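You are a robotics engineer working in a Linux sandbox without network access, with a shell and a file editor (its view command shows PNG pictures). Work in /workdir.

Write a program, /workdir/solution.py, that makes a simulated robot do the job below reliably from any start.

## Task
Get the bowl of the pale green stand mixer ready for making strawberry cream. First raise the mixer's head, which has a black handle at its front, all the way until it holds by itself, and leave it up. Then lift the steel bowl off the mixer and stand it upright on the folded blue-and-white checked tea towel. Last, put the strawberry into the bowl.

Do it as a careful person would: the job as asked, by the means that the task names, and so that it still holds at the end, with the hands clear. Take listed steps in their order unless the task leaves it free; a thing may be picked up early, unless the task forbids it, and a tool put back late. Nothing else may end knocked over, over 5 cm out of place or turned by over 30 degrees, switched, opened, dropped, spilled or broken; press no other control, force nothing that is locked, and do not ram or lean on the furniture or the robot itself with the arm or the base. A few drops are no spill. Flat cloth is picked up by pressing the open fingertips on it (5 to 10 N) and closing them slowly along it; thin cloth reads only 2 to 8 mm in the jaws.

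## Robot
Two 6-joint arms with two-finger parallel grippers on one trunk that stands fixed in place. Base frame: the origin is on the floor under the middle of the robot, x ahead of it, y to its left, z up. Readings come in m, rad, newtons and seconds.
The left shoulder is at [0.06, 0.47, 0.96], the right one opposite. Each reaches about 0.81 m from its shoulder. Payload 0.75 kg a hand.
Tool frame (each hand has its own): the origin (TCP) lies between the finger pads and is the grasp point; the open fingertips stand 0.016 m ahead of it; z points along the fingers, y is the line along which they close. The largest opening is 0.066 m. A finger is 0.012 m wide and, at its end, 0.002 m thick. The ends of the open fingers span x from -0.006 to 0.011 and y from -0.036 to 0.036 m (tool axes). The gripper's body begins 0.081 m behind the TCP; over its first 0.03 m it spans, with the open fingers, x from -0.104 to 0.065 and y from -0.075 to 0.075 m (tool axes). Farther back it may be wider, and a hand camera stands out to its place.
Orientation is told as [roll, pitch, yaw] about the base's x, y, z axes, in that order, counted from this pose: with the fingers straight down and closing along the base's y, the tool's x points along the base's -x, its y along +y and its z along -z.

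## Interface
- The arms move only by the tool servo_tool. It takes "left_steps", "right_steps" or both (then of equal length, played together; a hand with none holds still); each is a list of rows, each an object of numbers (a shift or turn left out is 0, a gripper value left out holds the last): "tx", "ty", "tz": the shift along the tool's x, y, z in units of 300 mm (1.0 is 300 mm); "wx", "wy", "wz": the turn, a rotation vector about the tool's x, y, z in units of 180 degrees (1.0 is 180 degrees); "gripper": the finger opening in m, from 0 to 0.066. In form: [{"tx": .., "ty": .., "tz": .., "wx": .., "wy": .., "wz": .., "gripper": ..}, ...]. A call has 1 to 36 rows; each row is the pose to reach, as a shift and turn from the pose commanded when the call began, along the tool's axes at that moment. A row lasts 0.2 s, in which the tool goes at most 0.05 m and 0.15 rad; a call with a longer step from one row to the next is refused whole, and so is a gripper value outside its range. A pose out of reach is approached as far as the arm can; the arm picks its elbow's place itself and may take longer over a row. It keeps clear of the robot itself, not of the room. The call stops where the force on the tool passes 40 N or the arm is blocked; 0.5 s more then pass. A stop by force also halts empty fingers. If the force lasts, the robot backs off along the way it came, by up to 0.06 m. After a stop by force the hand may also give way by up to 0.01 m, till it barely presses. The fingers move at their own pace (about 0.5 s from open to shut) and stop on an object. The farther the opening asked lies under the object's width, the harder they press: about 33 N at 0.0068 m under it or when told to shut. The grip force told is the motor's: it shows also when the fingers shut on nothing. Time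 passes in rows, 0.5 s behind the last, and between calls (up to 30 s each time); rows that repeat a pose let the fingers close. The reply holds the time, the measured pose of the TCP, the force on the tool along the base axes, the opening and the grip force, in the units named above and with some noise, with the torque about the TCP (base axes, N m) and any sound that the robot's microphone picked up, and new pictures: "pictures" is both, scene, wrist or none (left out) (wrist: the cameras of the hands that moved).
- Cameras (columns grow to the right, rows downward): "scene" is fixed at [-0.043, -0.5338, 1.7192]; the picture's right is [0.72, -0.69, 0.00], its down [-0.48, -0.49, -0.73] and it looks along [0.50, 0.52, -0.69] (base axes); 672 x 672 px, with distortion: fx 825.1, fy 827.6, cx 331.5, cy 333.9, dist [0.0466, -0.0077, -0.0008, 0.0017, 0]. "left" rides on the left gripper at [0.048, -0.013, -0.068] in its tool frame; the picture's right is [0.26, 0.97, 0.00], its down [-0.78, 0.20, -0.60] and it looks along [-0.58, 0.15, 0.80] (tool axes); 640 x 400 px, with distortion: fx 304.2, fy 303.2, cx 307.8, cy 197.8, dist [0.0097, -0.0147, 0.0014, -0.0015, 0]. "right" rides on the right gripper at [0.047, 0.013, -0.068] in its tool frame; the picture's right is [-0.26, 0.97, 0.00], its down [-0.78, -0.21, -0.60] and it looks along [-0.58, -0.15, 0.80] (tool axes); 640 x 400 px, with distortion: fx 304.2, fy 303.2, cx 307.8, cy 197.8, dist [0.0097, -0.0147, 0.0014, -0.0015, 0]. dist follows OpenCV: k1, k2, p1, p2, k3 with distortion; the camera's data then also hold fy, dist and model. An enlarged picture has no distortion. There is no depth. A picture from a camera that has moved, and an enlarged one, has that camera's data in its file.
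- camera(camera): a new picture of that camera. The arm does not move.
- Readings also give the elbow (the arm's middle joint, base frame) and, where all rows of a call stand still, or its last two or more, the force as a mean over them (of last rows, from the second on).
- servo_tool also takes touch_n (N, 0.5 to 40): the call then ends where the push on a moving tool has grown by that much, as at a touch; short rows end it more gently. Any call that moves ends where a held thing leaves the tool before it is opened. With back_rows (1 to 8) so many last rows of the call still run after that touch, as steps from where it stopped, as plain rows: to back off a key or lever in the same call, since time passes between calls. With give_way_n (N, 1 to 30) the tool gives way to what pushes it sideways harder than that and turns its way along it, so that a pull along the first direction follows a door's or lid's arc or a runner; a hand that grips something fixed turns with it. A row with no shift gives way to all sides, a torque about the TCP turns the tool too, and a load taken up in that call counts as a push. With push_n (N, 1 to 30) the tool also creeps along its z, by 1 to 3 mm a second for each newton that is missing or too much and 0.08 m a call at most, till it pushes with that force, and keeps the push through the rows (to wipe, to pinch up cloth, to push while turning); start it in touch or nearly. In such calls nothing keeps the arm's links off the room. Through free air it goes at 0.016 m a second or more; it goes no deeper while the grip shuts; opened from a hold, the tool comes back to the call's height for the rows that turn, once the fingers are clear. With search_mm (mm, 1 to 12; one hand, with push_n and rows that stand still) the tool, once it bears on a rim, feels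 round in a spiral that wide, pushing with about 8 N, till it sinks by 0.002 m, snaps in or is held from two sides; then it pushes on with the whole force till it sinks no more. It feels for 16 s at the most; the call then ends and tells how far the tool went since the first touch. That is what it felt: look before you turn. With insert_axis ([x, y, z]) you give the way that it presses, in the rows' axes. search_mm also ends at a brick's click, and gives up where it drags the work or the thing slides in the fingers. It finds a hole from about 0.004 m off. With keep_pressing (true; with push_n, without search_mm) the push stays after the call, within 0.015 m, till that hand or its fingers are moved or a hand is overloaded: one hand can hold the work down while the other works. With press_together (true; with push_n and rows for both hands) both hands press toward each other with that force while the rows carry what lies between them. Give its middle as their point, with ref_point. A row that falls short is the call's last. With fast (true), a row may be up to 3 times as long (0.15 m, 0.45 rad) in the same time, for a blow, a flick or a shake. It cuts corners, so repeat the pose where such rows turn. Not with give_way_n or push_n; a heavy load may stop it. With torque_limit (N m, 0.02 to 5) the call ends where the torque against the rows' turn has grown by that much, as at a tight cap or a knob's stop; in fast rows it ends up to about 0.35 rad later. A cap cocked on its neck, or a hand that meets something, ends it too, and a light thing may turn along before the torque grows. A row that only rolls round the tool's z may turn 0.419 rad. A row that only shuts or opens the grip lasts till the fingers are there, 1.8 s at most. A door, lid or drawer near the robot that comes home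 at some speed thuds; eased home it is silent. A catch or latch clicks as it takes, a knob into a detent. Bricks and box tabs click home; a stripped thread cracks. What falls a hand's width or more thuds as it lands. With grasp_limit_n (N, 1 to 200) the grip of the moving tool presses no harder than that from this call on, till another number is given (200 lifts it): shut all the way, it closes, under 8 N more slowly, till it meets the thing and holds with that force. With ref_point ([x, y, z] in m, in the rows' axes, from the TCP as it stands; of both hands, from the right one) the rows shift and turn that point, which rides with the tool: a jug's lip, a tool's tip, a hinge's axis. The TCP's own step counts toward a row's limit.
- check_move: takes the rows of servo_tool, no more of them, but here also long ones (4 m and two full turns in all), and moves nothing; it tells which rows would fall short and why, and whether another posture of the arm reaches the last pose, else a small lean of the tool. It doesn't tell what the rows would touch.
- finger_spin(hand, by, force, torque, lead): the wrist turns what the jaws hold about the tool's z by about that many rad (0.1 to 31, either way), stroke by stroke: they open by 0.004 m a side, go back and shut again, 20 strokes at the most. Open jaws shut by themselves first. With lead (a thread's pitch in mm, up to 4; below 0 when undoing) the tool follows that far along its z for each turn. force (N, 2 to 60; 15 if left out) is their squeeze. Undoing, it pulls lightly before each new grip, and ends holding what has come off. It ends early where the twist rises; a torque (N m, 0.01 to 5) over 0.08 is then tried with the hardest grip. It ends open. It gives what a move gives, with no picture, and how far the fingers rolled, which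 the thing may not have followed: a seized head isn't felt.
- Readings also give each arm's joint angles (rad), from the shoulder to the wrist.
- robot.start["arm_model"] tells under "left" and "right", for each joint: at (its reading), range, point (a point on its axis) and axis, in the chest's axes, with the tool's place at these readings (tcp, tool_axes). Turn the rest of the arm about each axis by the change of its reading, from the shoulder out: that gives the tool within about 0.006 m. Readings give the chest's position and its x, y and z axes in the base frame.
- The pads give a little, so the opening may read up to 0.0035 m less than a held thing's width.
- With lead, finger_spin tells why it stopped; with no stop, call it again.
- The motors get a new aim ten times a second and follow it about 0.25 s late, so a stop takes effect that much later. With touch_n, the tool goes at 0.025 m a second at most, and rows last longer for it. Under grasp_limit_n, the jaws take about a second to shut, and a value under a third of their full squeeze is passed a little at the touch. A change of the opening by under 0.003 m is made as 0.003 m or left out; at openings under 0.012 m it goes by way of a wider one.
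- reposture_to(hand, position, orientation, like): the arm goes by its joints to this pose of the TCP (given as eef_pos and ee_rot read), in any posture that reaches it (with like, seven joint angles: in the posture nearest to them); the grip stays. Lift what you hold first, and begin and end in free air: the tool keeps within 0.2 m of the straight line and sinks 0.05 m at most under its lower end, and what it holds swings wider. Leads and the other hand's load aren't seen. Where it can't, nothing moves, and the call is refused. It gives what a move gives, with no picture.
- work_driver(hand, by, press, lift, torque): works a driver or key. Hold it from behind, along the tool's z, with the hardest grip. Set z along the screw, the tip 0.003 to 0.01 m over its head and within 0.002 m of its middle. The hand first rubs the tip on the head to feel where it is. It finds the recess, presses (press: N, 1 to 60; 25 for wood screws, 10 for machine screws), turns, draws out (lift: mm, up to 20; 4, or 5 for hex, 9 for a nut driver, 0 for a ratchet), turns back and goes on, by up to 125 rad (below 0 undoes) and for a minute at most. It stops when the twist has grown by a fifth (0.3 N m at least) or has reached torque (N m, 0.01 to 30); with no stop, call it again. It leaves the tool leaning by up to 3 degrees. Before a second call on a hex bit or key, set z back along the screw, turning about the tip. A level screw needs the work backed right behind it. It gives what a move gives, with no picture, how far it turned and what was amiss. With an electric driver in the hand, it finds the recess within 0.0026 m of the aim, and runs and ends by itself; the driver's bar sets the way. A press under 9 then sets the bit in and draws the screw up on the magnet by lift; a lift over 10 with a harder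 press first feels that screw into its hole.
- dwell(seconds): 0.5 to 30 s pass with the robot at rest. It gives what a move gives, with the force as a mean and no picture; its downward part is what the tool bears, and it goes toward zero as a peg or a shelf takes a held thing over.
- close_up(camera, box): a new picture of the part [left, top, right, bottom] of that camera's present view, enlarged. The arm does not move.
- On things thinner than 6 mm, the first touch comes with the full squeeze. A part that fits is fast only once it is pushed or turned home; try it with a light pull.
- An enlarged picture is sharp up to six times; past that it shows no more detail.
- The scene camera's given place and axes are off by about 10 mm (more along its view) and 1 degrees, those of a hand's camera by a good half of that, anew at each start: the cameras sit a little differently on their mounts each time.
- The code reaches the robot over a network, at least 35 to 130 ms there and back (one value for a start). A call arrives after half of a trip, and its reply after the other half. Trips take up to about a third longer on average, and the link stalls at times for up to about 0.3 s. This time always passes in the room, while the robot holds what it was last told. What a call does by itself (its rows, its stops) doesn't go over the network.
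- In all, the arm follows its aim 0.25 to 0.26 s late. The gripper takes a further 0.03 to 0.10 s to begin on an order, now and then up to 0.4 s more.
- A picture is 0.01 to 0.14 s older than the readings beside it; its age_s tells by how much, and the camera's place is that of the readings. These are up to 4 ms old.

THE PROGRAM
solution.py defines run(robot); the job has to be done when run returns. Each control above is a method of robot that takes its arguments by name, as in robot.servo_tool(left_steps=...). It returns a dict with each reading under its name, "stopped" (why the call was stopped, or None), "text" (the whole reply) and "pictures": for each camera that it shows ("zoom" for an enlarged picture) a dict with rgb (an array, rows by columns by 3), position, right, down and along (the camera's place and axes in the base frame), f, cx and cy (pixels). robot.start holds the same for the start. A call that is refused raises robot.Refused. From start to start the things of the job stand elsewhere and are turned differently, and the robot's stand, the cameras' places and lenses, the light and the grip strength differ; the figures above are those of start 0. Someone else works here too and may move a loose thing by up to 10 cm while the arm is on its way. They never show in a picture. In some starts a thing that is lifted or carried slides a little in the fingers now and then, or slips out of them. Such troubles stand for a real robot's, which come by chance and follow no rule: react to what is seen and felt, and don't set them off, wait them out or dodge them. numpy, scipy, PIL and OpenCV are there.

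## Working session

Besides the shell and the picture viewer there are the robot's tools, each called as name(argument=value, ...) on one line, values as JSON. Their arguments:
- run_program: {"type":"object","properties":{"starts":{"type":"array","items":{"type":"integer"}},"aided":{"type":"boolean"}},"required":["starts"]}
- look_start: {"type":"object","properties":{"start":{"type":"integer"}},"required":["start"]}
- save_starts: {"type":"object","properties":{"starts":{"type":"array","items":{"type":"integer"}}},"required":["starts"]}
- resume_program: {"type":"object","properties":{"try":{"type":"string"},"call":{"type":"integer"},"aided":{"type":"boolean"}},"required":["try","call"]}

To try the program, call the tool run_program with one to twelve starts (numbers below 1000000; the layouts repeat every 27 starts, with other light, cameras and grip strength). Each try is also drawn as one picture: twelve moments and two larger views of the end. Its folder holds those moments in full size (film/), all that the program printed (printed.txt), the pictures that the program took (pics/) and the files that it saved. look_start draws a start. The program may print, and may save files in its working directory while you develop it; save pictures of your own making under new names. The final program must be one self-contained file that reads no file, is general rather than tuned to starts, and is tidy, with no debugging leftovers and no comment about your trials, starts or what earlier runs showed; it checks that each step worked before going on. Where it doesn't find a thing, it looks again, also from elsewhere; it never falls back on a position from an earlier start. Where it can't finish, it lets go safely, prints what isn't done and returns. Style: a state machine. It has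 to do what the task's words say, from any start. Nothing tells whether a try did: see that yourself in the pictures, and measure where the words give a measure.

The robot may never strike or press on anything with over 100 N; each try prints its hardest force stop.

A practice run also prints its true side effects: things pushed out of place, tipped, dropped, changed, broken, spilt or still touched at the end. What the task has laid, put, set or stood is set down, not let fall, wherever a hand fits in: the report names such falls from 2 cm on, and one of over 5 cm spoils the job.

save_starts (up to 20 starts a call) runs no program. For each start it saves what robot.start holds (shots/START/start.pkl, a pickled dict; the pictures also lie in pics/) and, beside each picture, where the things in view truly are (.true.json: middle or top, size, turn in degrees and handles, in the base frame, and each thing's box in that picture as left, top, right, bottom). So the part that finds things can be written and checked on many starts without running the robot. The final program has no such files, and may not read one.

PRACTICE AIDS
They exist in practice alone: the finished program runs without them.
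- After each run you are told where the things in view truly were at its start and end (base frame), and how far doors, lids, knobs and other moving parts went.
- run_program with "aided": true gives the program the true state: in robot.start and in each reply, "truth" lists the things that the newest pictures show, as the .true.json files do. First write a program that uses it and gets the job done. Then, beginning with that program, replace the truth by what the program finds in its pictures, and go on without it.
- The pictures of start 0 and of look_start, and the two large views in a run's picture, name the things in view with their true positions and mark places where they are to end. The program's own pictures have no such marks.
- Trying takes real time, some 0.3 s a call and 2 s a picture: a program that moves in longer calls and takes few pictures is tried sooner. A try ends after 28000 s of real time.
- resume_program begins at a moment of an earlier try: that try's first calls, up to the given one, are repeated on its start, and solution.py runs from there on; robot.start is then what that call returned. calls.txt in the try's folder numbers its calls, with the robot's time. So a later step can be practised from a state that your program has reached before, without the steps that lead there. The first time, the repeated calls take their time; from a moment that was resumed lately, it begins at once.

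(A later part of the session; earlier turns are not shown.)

View /tmp/a.png

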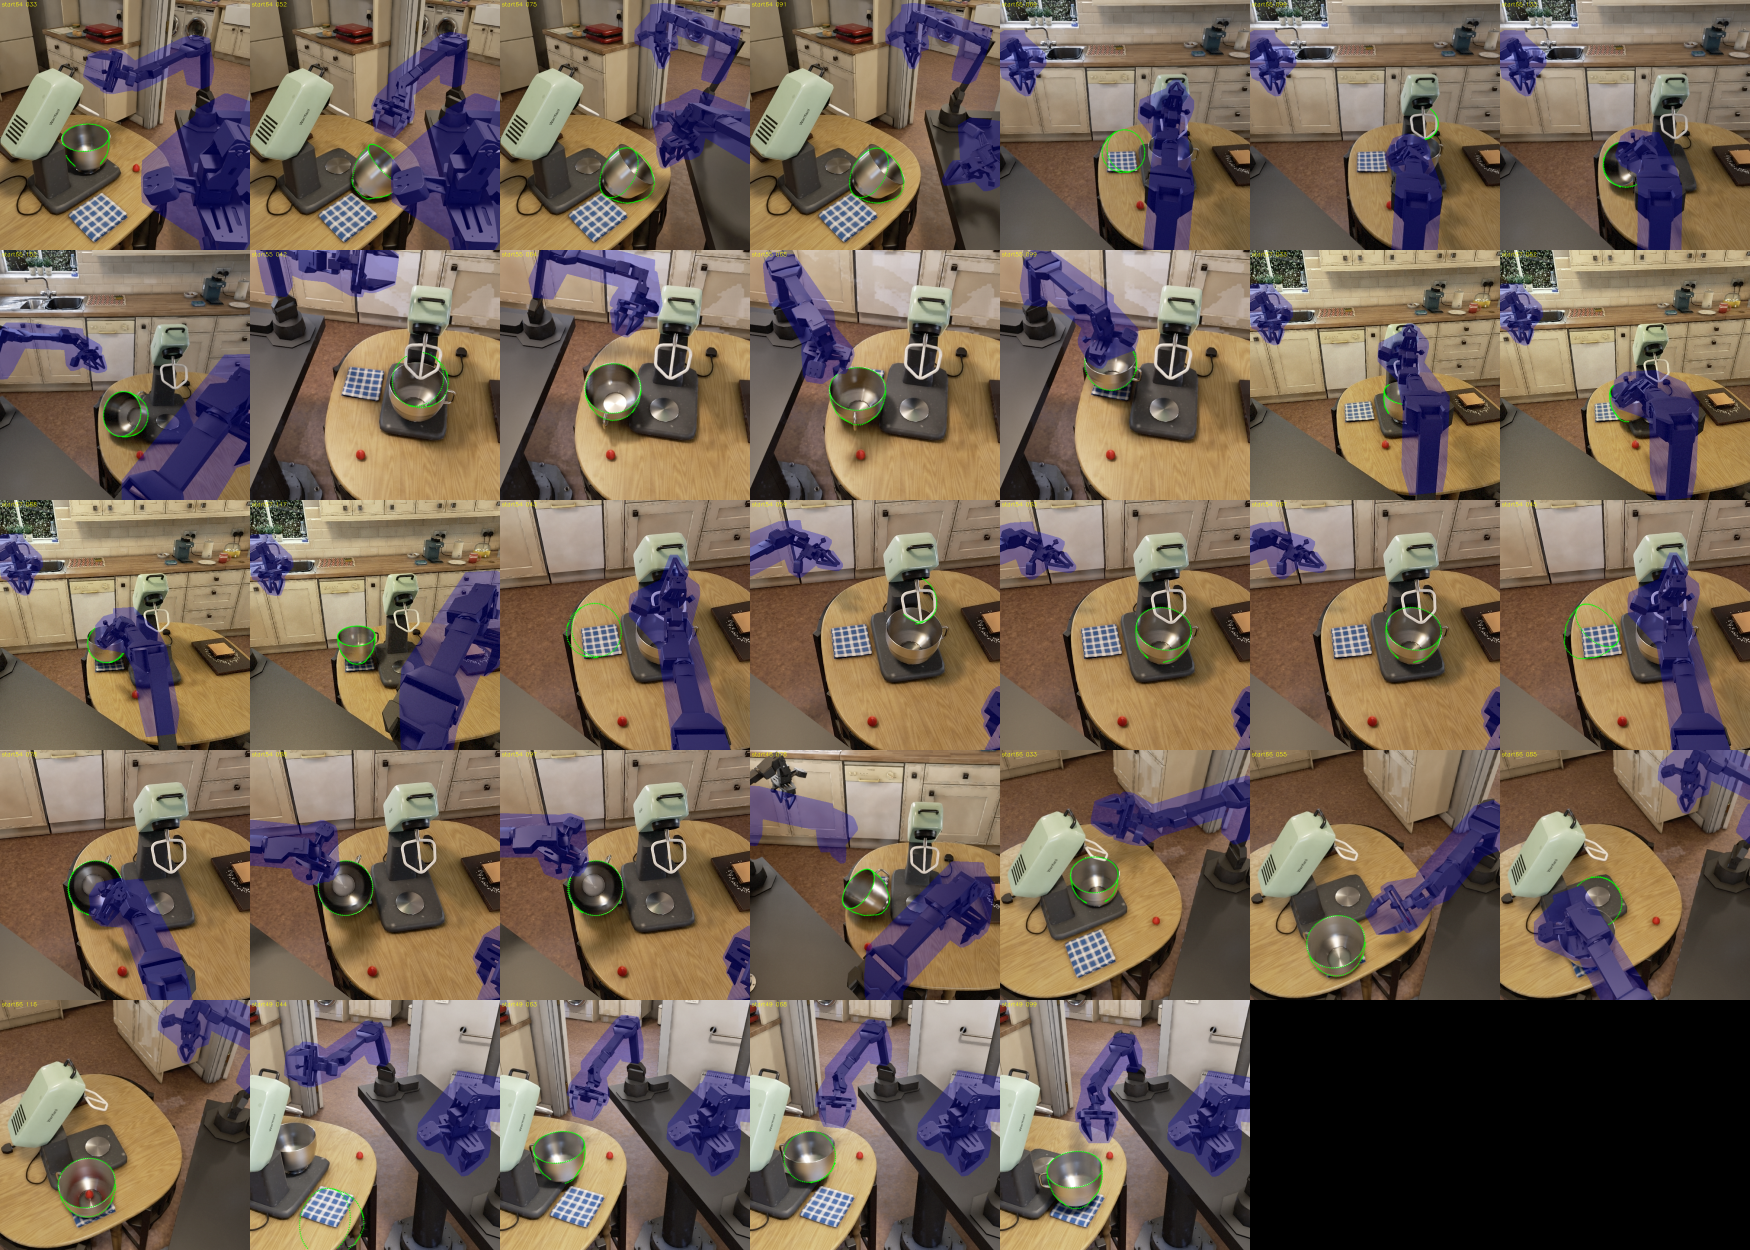

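```bash
cd /workdir/dev; wc -l *.py | tail -40; cat a_base.py b_shapes.py c_view.py
```

```text
     9 p2.py
    17 p3.py
    17 p4.py
    14 p5.py
     9 p6.py
    20 p7.py
    19 t1.py
     4 t10.py
     3 t11.py
    15 t12.py
    12 t13.py
    19 t14.py
    53 t15.py
    10 t2.py
    10 t3.py
    14 t4.py
     6 t5.py
     7 t6.py
    12 t7.py
    15 t8.py
    14 t9.py
    30 util.py
    42 vis.py
     1 x0.py
    14 x1.py
    12 x10.py
     1 x11.py
    10 x12.py
    12 x13.py
     8 x14.py
    19 x2.py
    11 x3.py
    29 x4.py
    30 x5.py
    14 x6.py
    15 x7.py
     6 x8.py
    25 x9.py
   130 z_dev.py
  3194 total
import contextlib
import copy
import itertools

import cv2
import numpy as np
from scipy.spatial import ConvexHull
from scipy.spatial.transform import Rotation

# ---------------------------------------------------------------- geometry

UP = np.array([0.0, 0.0, 1.0])
FLAT = np.array([1.0, 1.0, 0.0])
DEG = np.pi / 180
norm, inv = np.linalg.norm, np.linalg.inv


def unit(v):
    return np.asarray(v, float) / norm(v)


def turn(vector):
    """Rotation matrix of a rotation vector."""
    return cv2.Rodrigues(np.asarray(vector, float))[0]


def turn_vector(matrix):
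    return cv2.Rodrigues(np.ascontiguousarray(matrix))[0].ravel()


def about_y(a):
    return np.array([[np.cos(a), 0, np.sin(a)], [0, 1, 0], [-np.sin(a), 0, np.cos(a)]])


def about_z(a):
    return np.array([[np.cos(a), -np.sin(a), 0], [np.sin(a), np.cos(a), 0], [0, 0, 1]])


def heading(a):
    return np.array([np.cos(a), np.sin(a), 0.0])


def azimuth(v):
    return np.arctan2(v[1], v[0])


def tool_axes(pointing, closing):
    """Tool orientation with the fingers along `pointing`, closing as near `closing` as possible."""
    z = unit(pointing)
    y = unit(closing - z * (z @ closing))
    return np.column_stack([np.cross(y, z), y, z])


def pose(position=(0, 0, 0), axes=np.eye(3)):
    matrix = np.eye(4)
    matrix[:3, :3], matrix[:3, 3] = axes, position
    return matrix


def placed(matrix, points):
    return np.asarray(points) @ matrix[:3, :3].T + matrix[:3, 3]


def shifted(matrix, shift):
    return pose(matrix[:3, 3] + shift, matrix[:3, :3])


def nudged(matrix, x):
    """A pose shifted by x[:3] and turned by x[3:] about its own origin."""
    return pose(matrix[:3, 3] + x[:3], turn(x[3:]) @ matrix[:3, :3])


def gap(a, b):
    """The nudge that takes pose a to pose b."""
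    return np.r_[b[:3, 3] - a[:3, 3], turn_vector(b[:3, :3] @ a[:3, :3].T)]


def mirrored(points):
    return np.vstack([points, np.array(points) * [1, -1, 1]])


def ring(radius, z, count=32):
    return np.array([heading(a) * radius + UP * z for a in np.arange(count) * 2 * np.pi / count])


def lattice(xs, ys, zs, pitch):
    ticks = [np.linspace(a, b, int(np.ceil((b - a) / pitch)) + 1) for a, b in (xs, ys, zs)]
    return np.array(np.meshgrid(*ticks)).reshape(3, -1).T


class Solid:
    """The convex hull of some points."""

    def __init__(self, points):
        self.points = np.asarray(points, float)
        self.hull = ConvexHull(self.points)
        self.planes = np.unique(self.hull.equations.round(6), axis=0)

    def distance(self, points):
        """A lower bound of each point's distance; negative inside."""
        return (points @ self.planes[:, :3].T + self.planes[:, 3]).max(-1)

    def hides(self, eye, points, margin=0.0):
        """Whether the solid, grown by margin, lies between the eye and each point."""
        start = self.planes[:, :3] @ eye + self.planes[:, 3] - margin
        slope = (points - eye) @ self.planes[:, :3].T
        t = -start / np.where(np.abs(slope) < 1e-9, 1e-9, slope)
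        enter = np.where(slope < 0, t, 0).max(1)
        leave = np.where(slope >= 0, t, 1).min(1)
        return enter < leave

    def outline(self, eye, pitch):
        """Points of the silhouette, with its direction and the outward normal at each."""
        faces = self.hull.equations
        seen = faces[:, :3] @ eye + faces[:, 3] > 0
        rows = []
        for face, corner in zip(*np.nonzero(seen[:, None] & ~seen[self.hull.neighbors])):
            a, b = self.points[np.delete(self.hull.simplices[face], corner)]
            outward = faces[face, :3] + faces[self.hull.neighbors[face, corner], :3]
            count = max(1, round(norm(b - a) / pitch))
            rows += [(a + (b - a) * (k + 0.5) / count, unit(b - a), outward) for k in range(count)]
        return np.array(rows).reshape(-1, 3, 3)


def tube_outline(path, radius, eye, pitch):
    """Like Solid.outline, for a round rod bent along a path."""
    rows = []
    for a, b in zip(path[:-1], path[1:]):
        count = max(1, round(norm(b - a) / pitch))
        for k in range(count):
            middle = a + (b - a) * (k + 0.5) / count
            across = unit(np.cross(b - a, middle - eye))
            rows += [(middle + s * radius * across, unit(b - a), s * across) for s in (1, -1)]
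    return np.array(rows)


def circle_outline(middle, radius):
    """Like Solid.outline, for a circle round the z axis of a pose."""
    outward = ring(1.0, 0.0, 90) @ middle[:3, :3].T
    return np.stack([middle[:3, 3] + radius * outward, np.cross(middle[:3, 2], outward), outward], 1)


# ---------------------------------------------------------------- shapes (m)
# All work is laid out in the mixer's frame: origin on the head's hinge, x toward the handle, z up.

HEAD = mirrored([
    (-0.0307, 0.046, 0.028), (-0.026, 0.0523, 0.029), (-0.0334, 0.0584, 0.1), (-0.0335, 0.042, 0.114),
    (0.001, 0.0544, -0.003), (0.005, 0.0622, 0.0006), (-0.005, 0.0625, 0.109), (-0.021, 0.0565, 0.1156),
    (0.225, 0.0543, 0.116), (0.219, 0.062, 0.111), (0.25, 0.0555, -0.0037), (0.251, 0.0639, 0.002),
    (0.2665, 0.059, 0.075), (0.269, 0.04, -0.0032), (0.2703, 0.0562, 0.0033), (0.2744, 0.0488, 0.0768)])
HANDLE = np.array([(x, y, 0.056) for x, y in (
    (0.277, -0.034), (0.293, -0.034), (0.299, -0.0315), (0.3015, -0.0255),
    (0.3015, 0.0255), (0.299, 0.0315), (0.293, 0.034), (0.277, 0.034))])
HANDLE_RADIUS = 0.005
HEAD_TRAVEL = 50 * DEG
BEATER = mirrored([(x, y, z) for x in (0.2, 0.21)
                   for y, z in ((0.026, -0.17), (0.055, -0.125), (0.06, -0.065), (0.01, -0.04))])
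HUB = np.vstack([ring(0.048, z, 12) for z in (0, -0.024)]) + [0.205, 0, 0]
COLUMN = mirrored([(x, 0.055, z) for x in (-0.035, 0.08) for z in (-0.2, 0)])
FOOT = mirrored([(x, y - inset, z) for z, inset in ((-0.233, 0.006), (-0.215, 0), (-0.197, 0.011))
                 for x, y in ((-0.038 + inset, 0.095), (-0.008, 0.124), (0.282, 0.124), (0.312 - inset, 0.095))])
TABLE, FOOT_TOP, SEAT_TOP, SEAT_RADIUS = -0.233, -0.197, -0.192, 0.05
USUAL_TABLE_HEIGHT = 0.75
ROUND_MIXER = np.array([(0.3, -0.22, TABLE), (0.45, 0, TABLE), (0.05, -0.25, TABLE), (0.25, 0.25, TABLE)])

# The bowl is placed by the middle of its rim; its wall is given as (radius, height).
SEAT = np.array([0.205, 0.0, -0.042])
BOWL_WALL = np.array([(0.1, 0), (0.0985, -0.045), (0.09, -0.085), (0.072, -0.117), (0.047, -0.14), (0, -0.14)])
BOWL = np.vstack([ring(r, z, 20) for r, z in BOWL_WALL[:-1]] + [ring(0.055, -0.15, 12)])
BOWL_HANDLE = np.array([(0, y, z) for y in (0.11, 0.125, 0.137) for z in (-0.015, -0.05, -0.085)])
BOWL_RADIUS, BOWL_HEIGHT, BOWL_DEPTH = 0.0985, 0.15, 0.14
BOWL_MIDDLE, BOWL_FOOT, TIPPED = -UP * BOWL_HEIGHT / 2, -UP * BOWL_HEIGHT, 44 * DEG
TOWEL_SIDE, TOWEL_HEIGHT = 0.158, 0.017
TOWEL = lattice((-TOWEL_SIDE / 2, TOWEL_SIDE / 2), (-TOWEL_SIDE / 2, TOWEL_SIDE / 2), (0.005, 0.01), 1)
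BERRY_RADIUS, BERRY_HEIGHT, BERRY_AREA = 0.017, 0.036, 0.000846
HELD_BERRY = np.vstack([ring(0.02, z, 12) for z in (-0.012, 0.02)])

# The hand in its tool frame: rail, both cameras and the wrist motor; then one shut finger, and its outline.
HAND_BOXES = (((-0.019, 0.019), (-0.075, 0.075), (-0.095, -0.07)), ((0.041, 0.064), (-0.024, 0.024), (-0.09, -0.068)),
              ((-0.112, -0.036), (-0.021, 0.021), (-0.133, -0.095)), ((-0.036, 0.02), (-0.025, 0.025), (-0.22, -0.095)))
HAND_BODY, FINE_HAND_BODY = (np.vstack([lattice(*box, pitch) for box in HAND_BOXES]) for pitch in (0.026, 0.013))
FINGER = np.array([(x, y, z) for z, xs, ys in (
    (0.016, (-0.003, 0.009), (0, 0.002)), (0, (-0.009, 0.013), (0.0015, 0.009)),
    (-0.015, (-0.015, 0.016), (0.003, 0.016)), (-0.03, (-0.022, 0.02), (0.0045, 0.023)),
    (-0.045, (-0.027, 0.028), (0.006, 0.026)), (-0.06, (-0.02, 0.02), (0.007, 0.026))) for x in xs for y in ys])
FINGER_WEDGE = np.array([
    (-0.0013, 0, 0.016), (0.0084, 0, 0.016), (-0.003, 0.002, 0.016), (0.0084, 0.0016, 0.016),
    (-0.0279, 0.0069, -0.06), (0.025, 0.0302, -0.06), (-0.0142, 0.0369, -0.06), (0.0234, 0.0346, -0.06)])
OPEN = 0.066


def fingers(opening, shape=FINGER):
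    """The two fingers' points, one row of them for each finger."""
    return mirrored(shape + [0, opening / 2, 0]).reshape(2, -1, 3)


# ---------------------------------------------------------------- pictures


def camera_pose(picture):
    return pose(picture["position"], np.column_stack([picture[k] for k in ("right", "down", "along")]))


class View:
    """A picture seen from a camera pose, with the pixels marked that the robot's own parts hide."""

    def __init__(self, picture, camera, occluders=()):
        self.camera, self.eye = camera, camera[:3, 3]
        self.focal = np.array([picture["f"], picture.get("fy", picture["f"])])
        self.centre = np.array([picture["cx"], picture["cy"]])
        self.distortion = np.array(picture.get("dist", np.zeros(5)), float)
        r, g, b = cv2.split(cv2.GaussianBlur(np.asarray(picture["rgb"], np.float32), (0, 0), 0.7))
        self.maps = {"green": 8 * (g - 0.77 * r - 0.23 * b) / (g + 25), "dark": -np.sqrt(g) / 4,
                     "blue": 1.5 * np.log((b + 20) / (r + 20)), "red": np.log((r + 15) / (np.maximum(g, b) + 15))}
        self.gradients = {}
        self.hidden = np.zeros(g.shape, np.uint8)
        for points in occluders:
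            points = points[(points - self.eye) @ camera[:3, 2] > 0.004]
            if len(points) > 2:
                cv2.fillConvexPoly(self.hidden, cv2.convexHull(self.project(points).astype(np.int32)), 1)
        self.hidden = cv2.dilate(self.hidden, np.ones((9, 9)))

    def seen_from(self, camera):
        other = copy.copy(self)
        other.camera, other.eye = camera, camera[:3, 3]
        return other

    def moved(self, x, centre):
        """The same picture, its camera shifted by x[:3] and turned by x[3:] about a centre."""
        return self.seen_from(nudged(pose(centre), x) @ shifted(self.camera, -centre))

    def project(self, points):
        local = (np.asarray(points) - self.eye) @ self.camera[:3, :3]
        x, y = np.moveaxis(local[..., :2] / np.maximum(local[..., 2:], 1e-3), -1, 0)
        k1, k2, p1, p2 = self.distortion[:4]
        r = x * x + y * y
        bent = np.stack([x * (k1 * r + k2 * r * r) + 2 * p1 * x * y + p2 * (r + 2 * x * x),
                         y * (k1 * r + k2 * r * r) + 2 * p2 * x * y + p1 * (r + 2 * y * y)], -1)
        return (np.stack([x, y], -1) + bent * (r < 2.5)[..., None]) * self.focal + self.centre

    def rays(self, pixels):
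        matrix = np.array([[self.focal[0], 0, self.centre[0]], [0, self.focal[1], self.centre[1]], [0, 0, 1]])
        flat = cv2.undistortPoints(np.asarray(pixels, float).reshape(-1, 1, 2), matrix, self.distortion)
        rays = np.insert(flat.reshape(-1, 2), 2, 1.0, axis=1) @ self.camera[:3, :3].T
        return rays / norm(rays, axis=1, keepdims=True)

    def at_height(self, pixels, z):
        rays = self.rays(pixels)
        return self.eye + rays * ((z - self.eye[2]) / np.minimum(rays[:, 2], -1e-3))[:, None]

    def shows(self, points, border=0):
        """Whether each point falls inside the picture and beside the fingers, or within a border of it."""
        u, v = self.project(points).T
        height, width = self.hidden.shape
        inside = (np.minimum(u, v) > 3 - border) & (u < width - 4 + border) & (v < height - 4 + border)
        hidden = self.hidden[np.clip(v, 0, height - 1).astype(int), np.clip(u, 0, width - 1).astype(int)]
        return inside & ((points - self.eye) @ self.camera[:3, 2] > 0.015) & ((hidden == 0) | (border > 0))

    def normals(self, rows):
        """An outline's outward normals in the picture."""
        pixels = self.project(rows[:, 0])
        along, outward = (self.project(rows[:, 0] + 1e-4 * rows[:, k]) - pixels for k in (1, 2))
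        normals = along[:, ::-1] * [1, -1]
        return normals * (np.where((outward * normals).sum(1) < 0, -1, 1) / (norm(normals, axis=1) + 1e-12))[:, None]

    def gradient(self, name, blur):
        """A map's blurred gradient, scaled so that an edge gives its contrast. Hidden pixels are left out."""
        if (name, blur) not in self.gradients:
            seen = cv2.erode(1 - self.hidden, np.ones((3, 3))).astype(np.float32)
            self.gradients[name, blur] = [
                cv2.GaussianBlur(cv2.Sobel(self.maps[name], -1, dx, 1 - dx) * seen, (0, 0), blur) * blur * 0.31
                for dx in (1, 0)]
        return self.gradients[name, blur]

    def edge_score(self, cue, pixels, normals, blur):
        """How well an outline lies on edges, for many placings of it (pixels: points, 2, placings).

        The cue names the map that is higher inside the outline; "any" takes a step in either direction.
        """
        u, v = pixels[:, 0].astype(np.float32), pixels[:, 1].astype(np.float32)

        def step(name):
            gx, gy = (cv2.remap(g, u, v, cv2.INTER_LINEAR) for g in self.gradient(name, blur))
            return -gx * normals[:, :1] - gy * normals[:, 1:]

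        contrast = np.hypot(step("dark"), step("blue")) if cue == "any" else np.maximum(step(cue), 0)
        hidden = cv2.remap(self.hidden, u, v, cv2.INTER_NEAREST, borderValue=1)
        return np.where(hidden, 0.3, firmness(0.6 * contrast)).sum(0)

    def edge_contrast(self, cue, pixels, normals, reach):
        """Contrast of an edge on each normal, for offsets from -reach to reach in half pixels."""
        half = 3 if cue == "any" else 5
        offsets = np.arange(-2 * reach - half, 2 * reach + half + 1) / 2
        u, v = np.moveaxis(pixels[:, None] + normals[:, None] * offsets[:, None], -1, 0).astype(np.float32)
        kernel = np.r_[1:half + 1, 0, -half:0][None] / (half * (half + 1) / 2)

        def step(name):
            line = cv2.remap(self.maps[name], u, v, cv2.INTER_LINEAR, borderMode=cv2.BORDER_REPLICATE)
            return cv2.filter2D(line, -1, kernel)[:, half:-half]

        contrast = 2 * np.hypot(step("dark"), step("blue")) if cue == "any" else np.maximum(step(cue), 0)
        return contrast * (cv2.remap(self.hidden, u, v, cv2.INTER_NEAREST, borderValue=1)[:, half:-half] == 0)


def firmness(contrast):
    """How surely a step of that contrast is an edge, from 0 to 1."""
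    return contrast * contrast / (contrast * contrast + 0.09)


class Fit:
    """Moves a view's camera so that known outlines fall on the picture's edges.

    outlines(view) gives {name: (cue, rows of point, direction, outward)}. The camera may move by
    spread @ z, z being about unit size, with turns taken about centre. Afterwards x is that move, view the
    moved view and found[name] the number of outline points that lie on an edge, out of tried[name].
    """

    def __init__(self, view, outlines, spread, centre):
        self.start, self.outlines, self.spread, self.centre = view, outlines, spread, centre
        self.z = np.zeros(spread.shape[1])
        self.knowledge = np.zeros((len(self.z), len(self.z)))
        self.found, self.tried = {}, {}
        chance = np.random.default_rng(0)
        reach = 130
        while reach > 9:
            reach = 0.4 * self.search(reach, chance)
        for reach in (6, 4, 3, 3):
            self.refine(reach)
        self.x = spread @ self.z
        self.view = view.moved(self.x, centre)

    def linearise(self, border):
        """For each outline: its name, cue, pixels, their outward normals and how z shifts them."""
        view = self.start.moved(self.spread @ self.z, self.centre)
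        others = [self.start.moved(self.spread @ (self.z + d), self.centre) for d in np.eye(len(self.z)) * 1e-3]
        parts = []
        for name, (cue, rows) in self.outlines(view).items():
            self.found[name] = self.tried[name] = 0
            rows = rows[view.shows(rows[:, 0], border)]
            if len(rows):
                points = rows[:, 0]
                pixels = view.project(points)
                shifts = np.stack([(v.project(points) - pixels) * 1e3 for v in others], -1)
                parts.append((name, cue, pixels, view.normals(rows), shifts))
        return parts

    def search(self, reach, chance):
        """Coarse step: samples camera moves and narrows in on those that put most outline on edges."""
        parts = self.linearise(int(reach / 2))
        if not parts:
            return 0
        shifts = np.vstack([part[4] for part in parts])
        moment = np.einsum("nak,nal->kl", shifts, shifts) / len(shifts)
        reach = min(reach, 3 * np.sqrt(np.linalg.eigvalsh(moment)[-1]))
        blur = max(1.5, reach / 10)
        mean = np.zeros(len(self.z))
        cover = inv(0.5 * np.eye(len(mean)) + moment / (0.6 * reach) ** 2)
        for count in (2500, 800, 500, 500):
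            steps = np.vstack([mean, chance.multivariate_normal(mean, cover, count)])
            score = sum(self.start.edge_score(cue, pixels[..., None] + shift @ steps.T, normals, blur)
                        for _, cue, pixels, normals, shift in parts)
            best = steps[np.argsort(0.004 * ((steps + self.z) ** 2).sum(1) - score / len(shifts))[:20]]
            mean, cover = best[0], np.atleast_2d(np.cov(best.T)) + 0.05 * cover
        self.z = self.z + mean
        return reach

    def refine(self, reach):
        """Fine step: robust least squares on the nearest edges."""
        parts = self.linearise(0)
        if not parts:
            return
        names = np.concatenate([[part[0]] * len(part[2]) for part in parts])
        contrast = np.vstack([self.start.edge_contrast(cue, pixels, normals, reach)
                              for _, cue, pixels, normals, _ in parts])
        slope = np.vstack([np.einsum("na,nak->nk", normals, shifts) for *_, normals, shifts in parts])
        offsets = np.arange(-2 * reach, 2 * reach + 1) / 2
        peak = contrast.max(1)
        near = np.abs(offsets - offsets[(contrast * (1 - 0.04 * np.abs(offsets))).argmax(1)][:, None]) <= 2
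        weight = near * np.maximum(contrast - 0.6 * peak[:, None], 0) + 1e-9
        miss, sure = weight @ offsets / weight.sum(1), firmness(peak)
        step = np.zeros(len(self.z))
        for _ in range(4):
            trust = 0.06 * sure * (sure > 0.3) / (1 + ((miss - slope @ step) / (reach / 3)) ** 2)
            self.knowledge = slope.T @ (slope * trust[:, None])
            step = np.linalg.solve(self.knowledge + np.eye(len(step)), slope.T @ (trust * miss) - self.z)
        self.z = self.z + step
        on_edge = (sure > 0.4) & (np.abs(miss - slope @ step) < 1.8)
        for name in self.found:
            self.found[name], self.tried[name] = int(on_edge[names == name].sum()), int((names == name).sum())

    def carry(self, thing):
        """Where a thing is if it has moved, and not the camera."""
        return self.start.camera @ inv(self.view.camera) @ thing

    def holds(self, name, least, share=0.5):
        """Whether enough of an outline, or with None of all of them, lies on edges."""
        names = [n for n in self.found if name in (n, None)]
        return sum(self.found[n] for n in names) >= max(least, share * sum(self.tried[n] for n in names))
```

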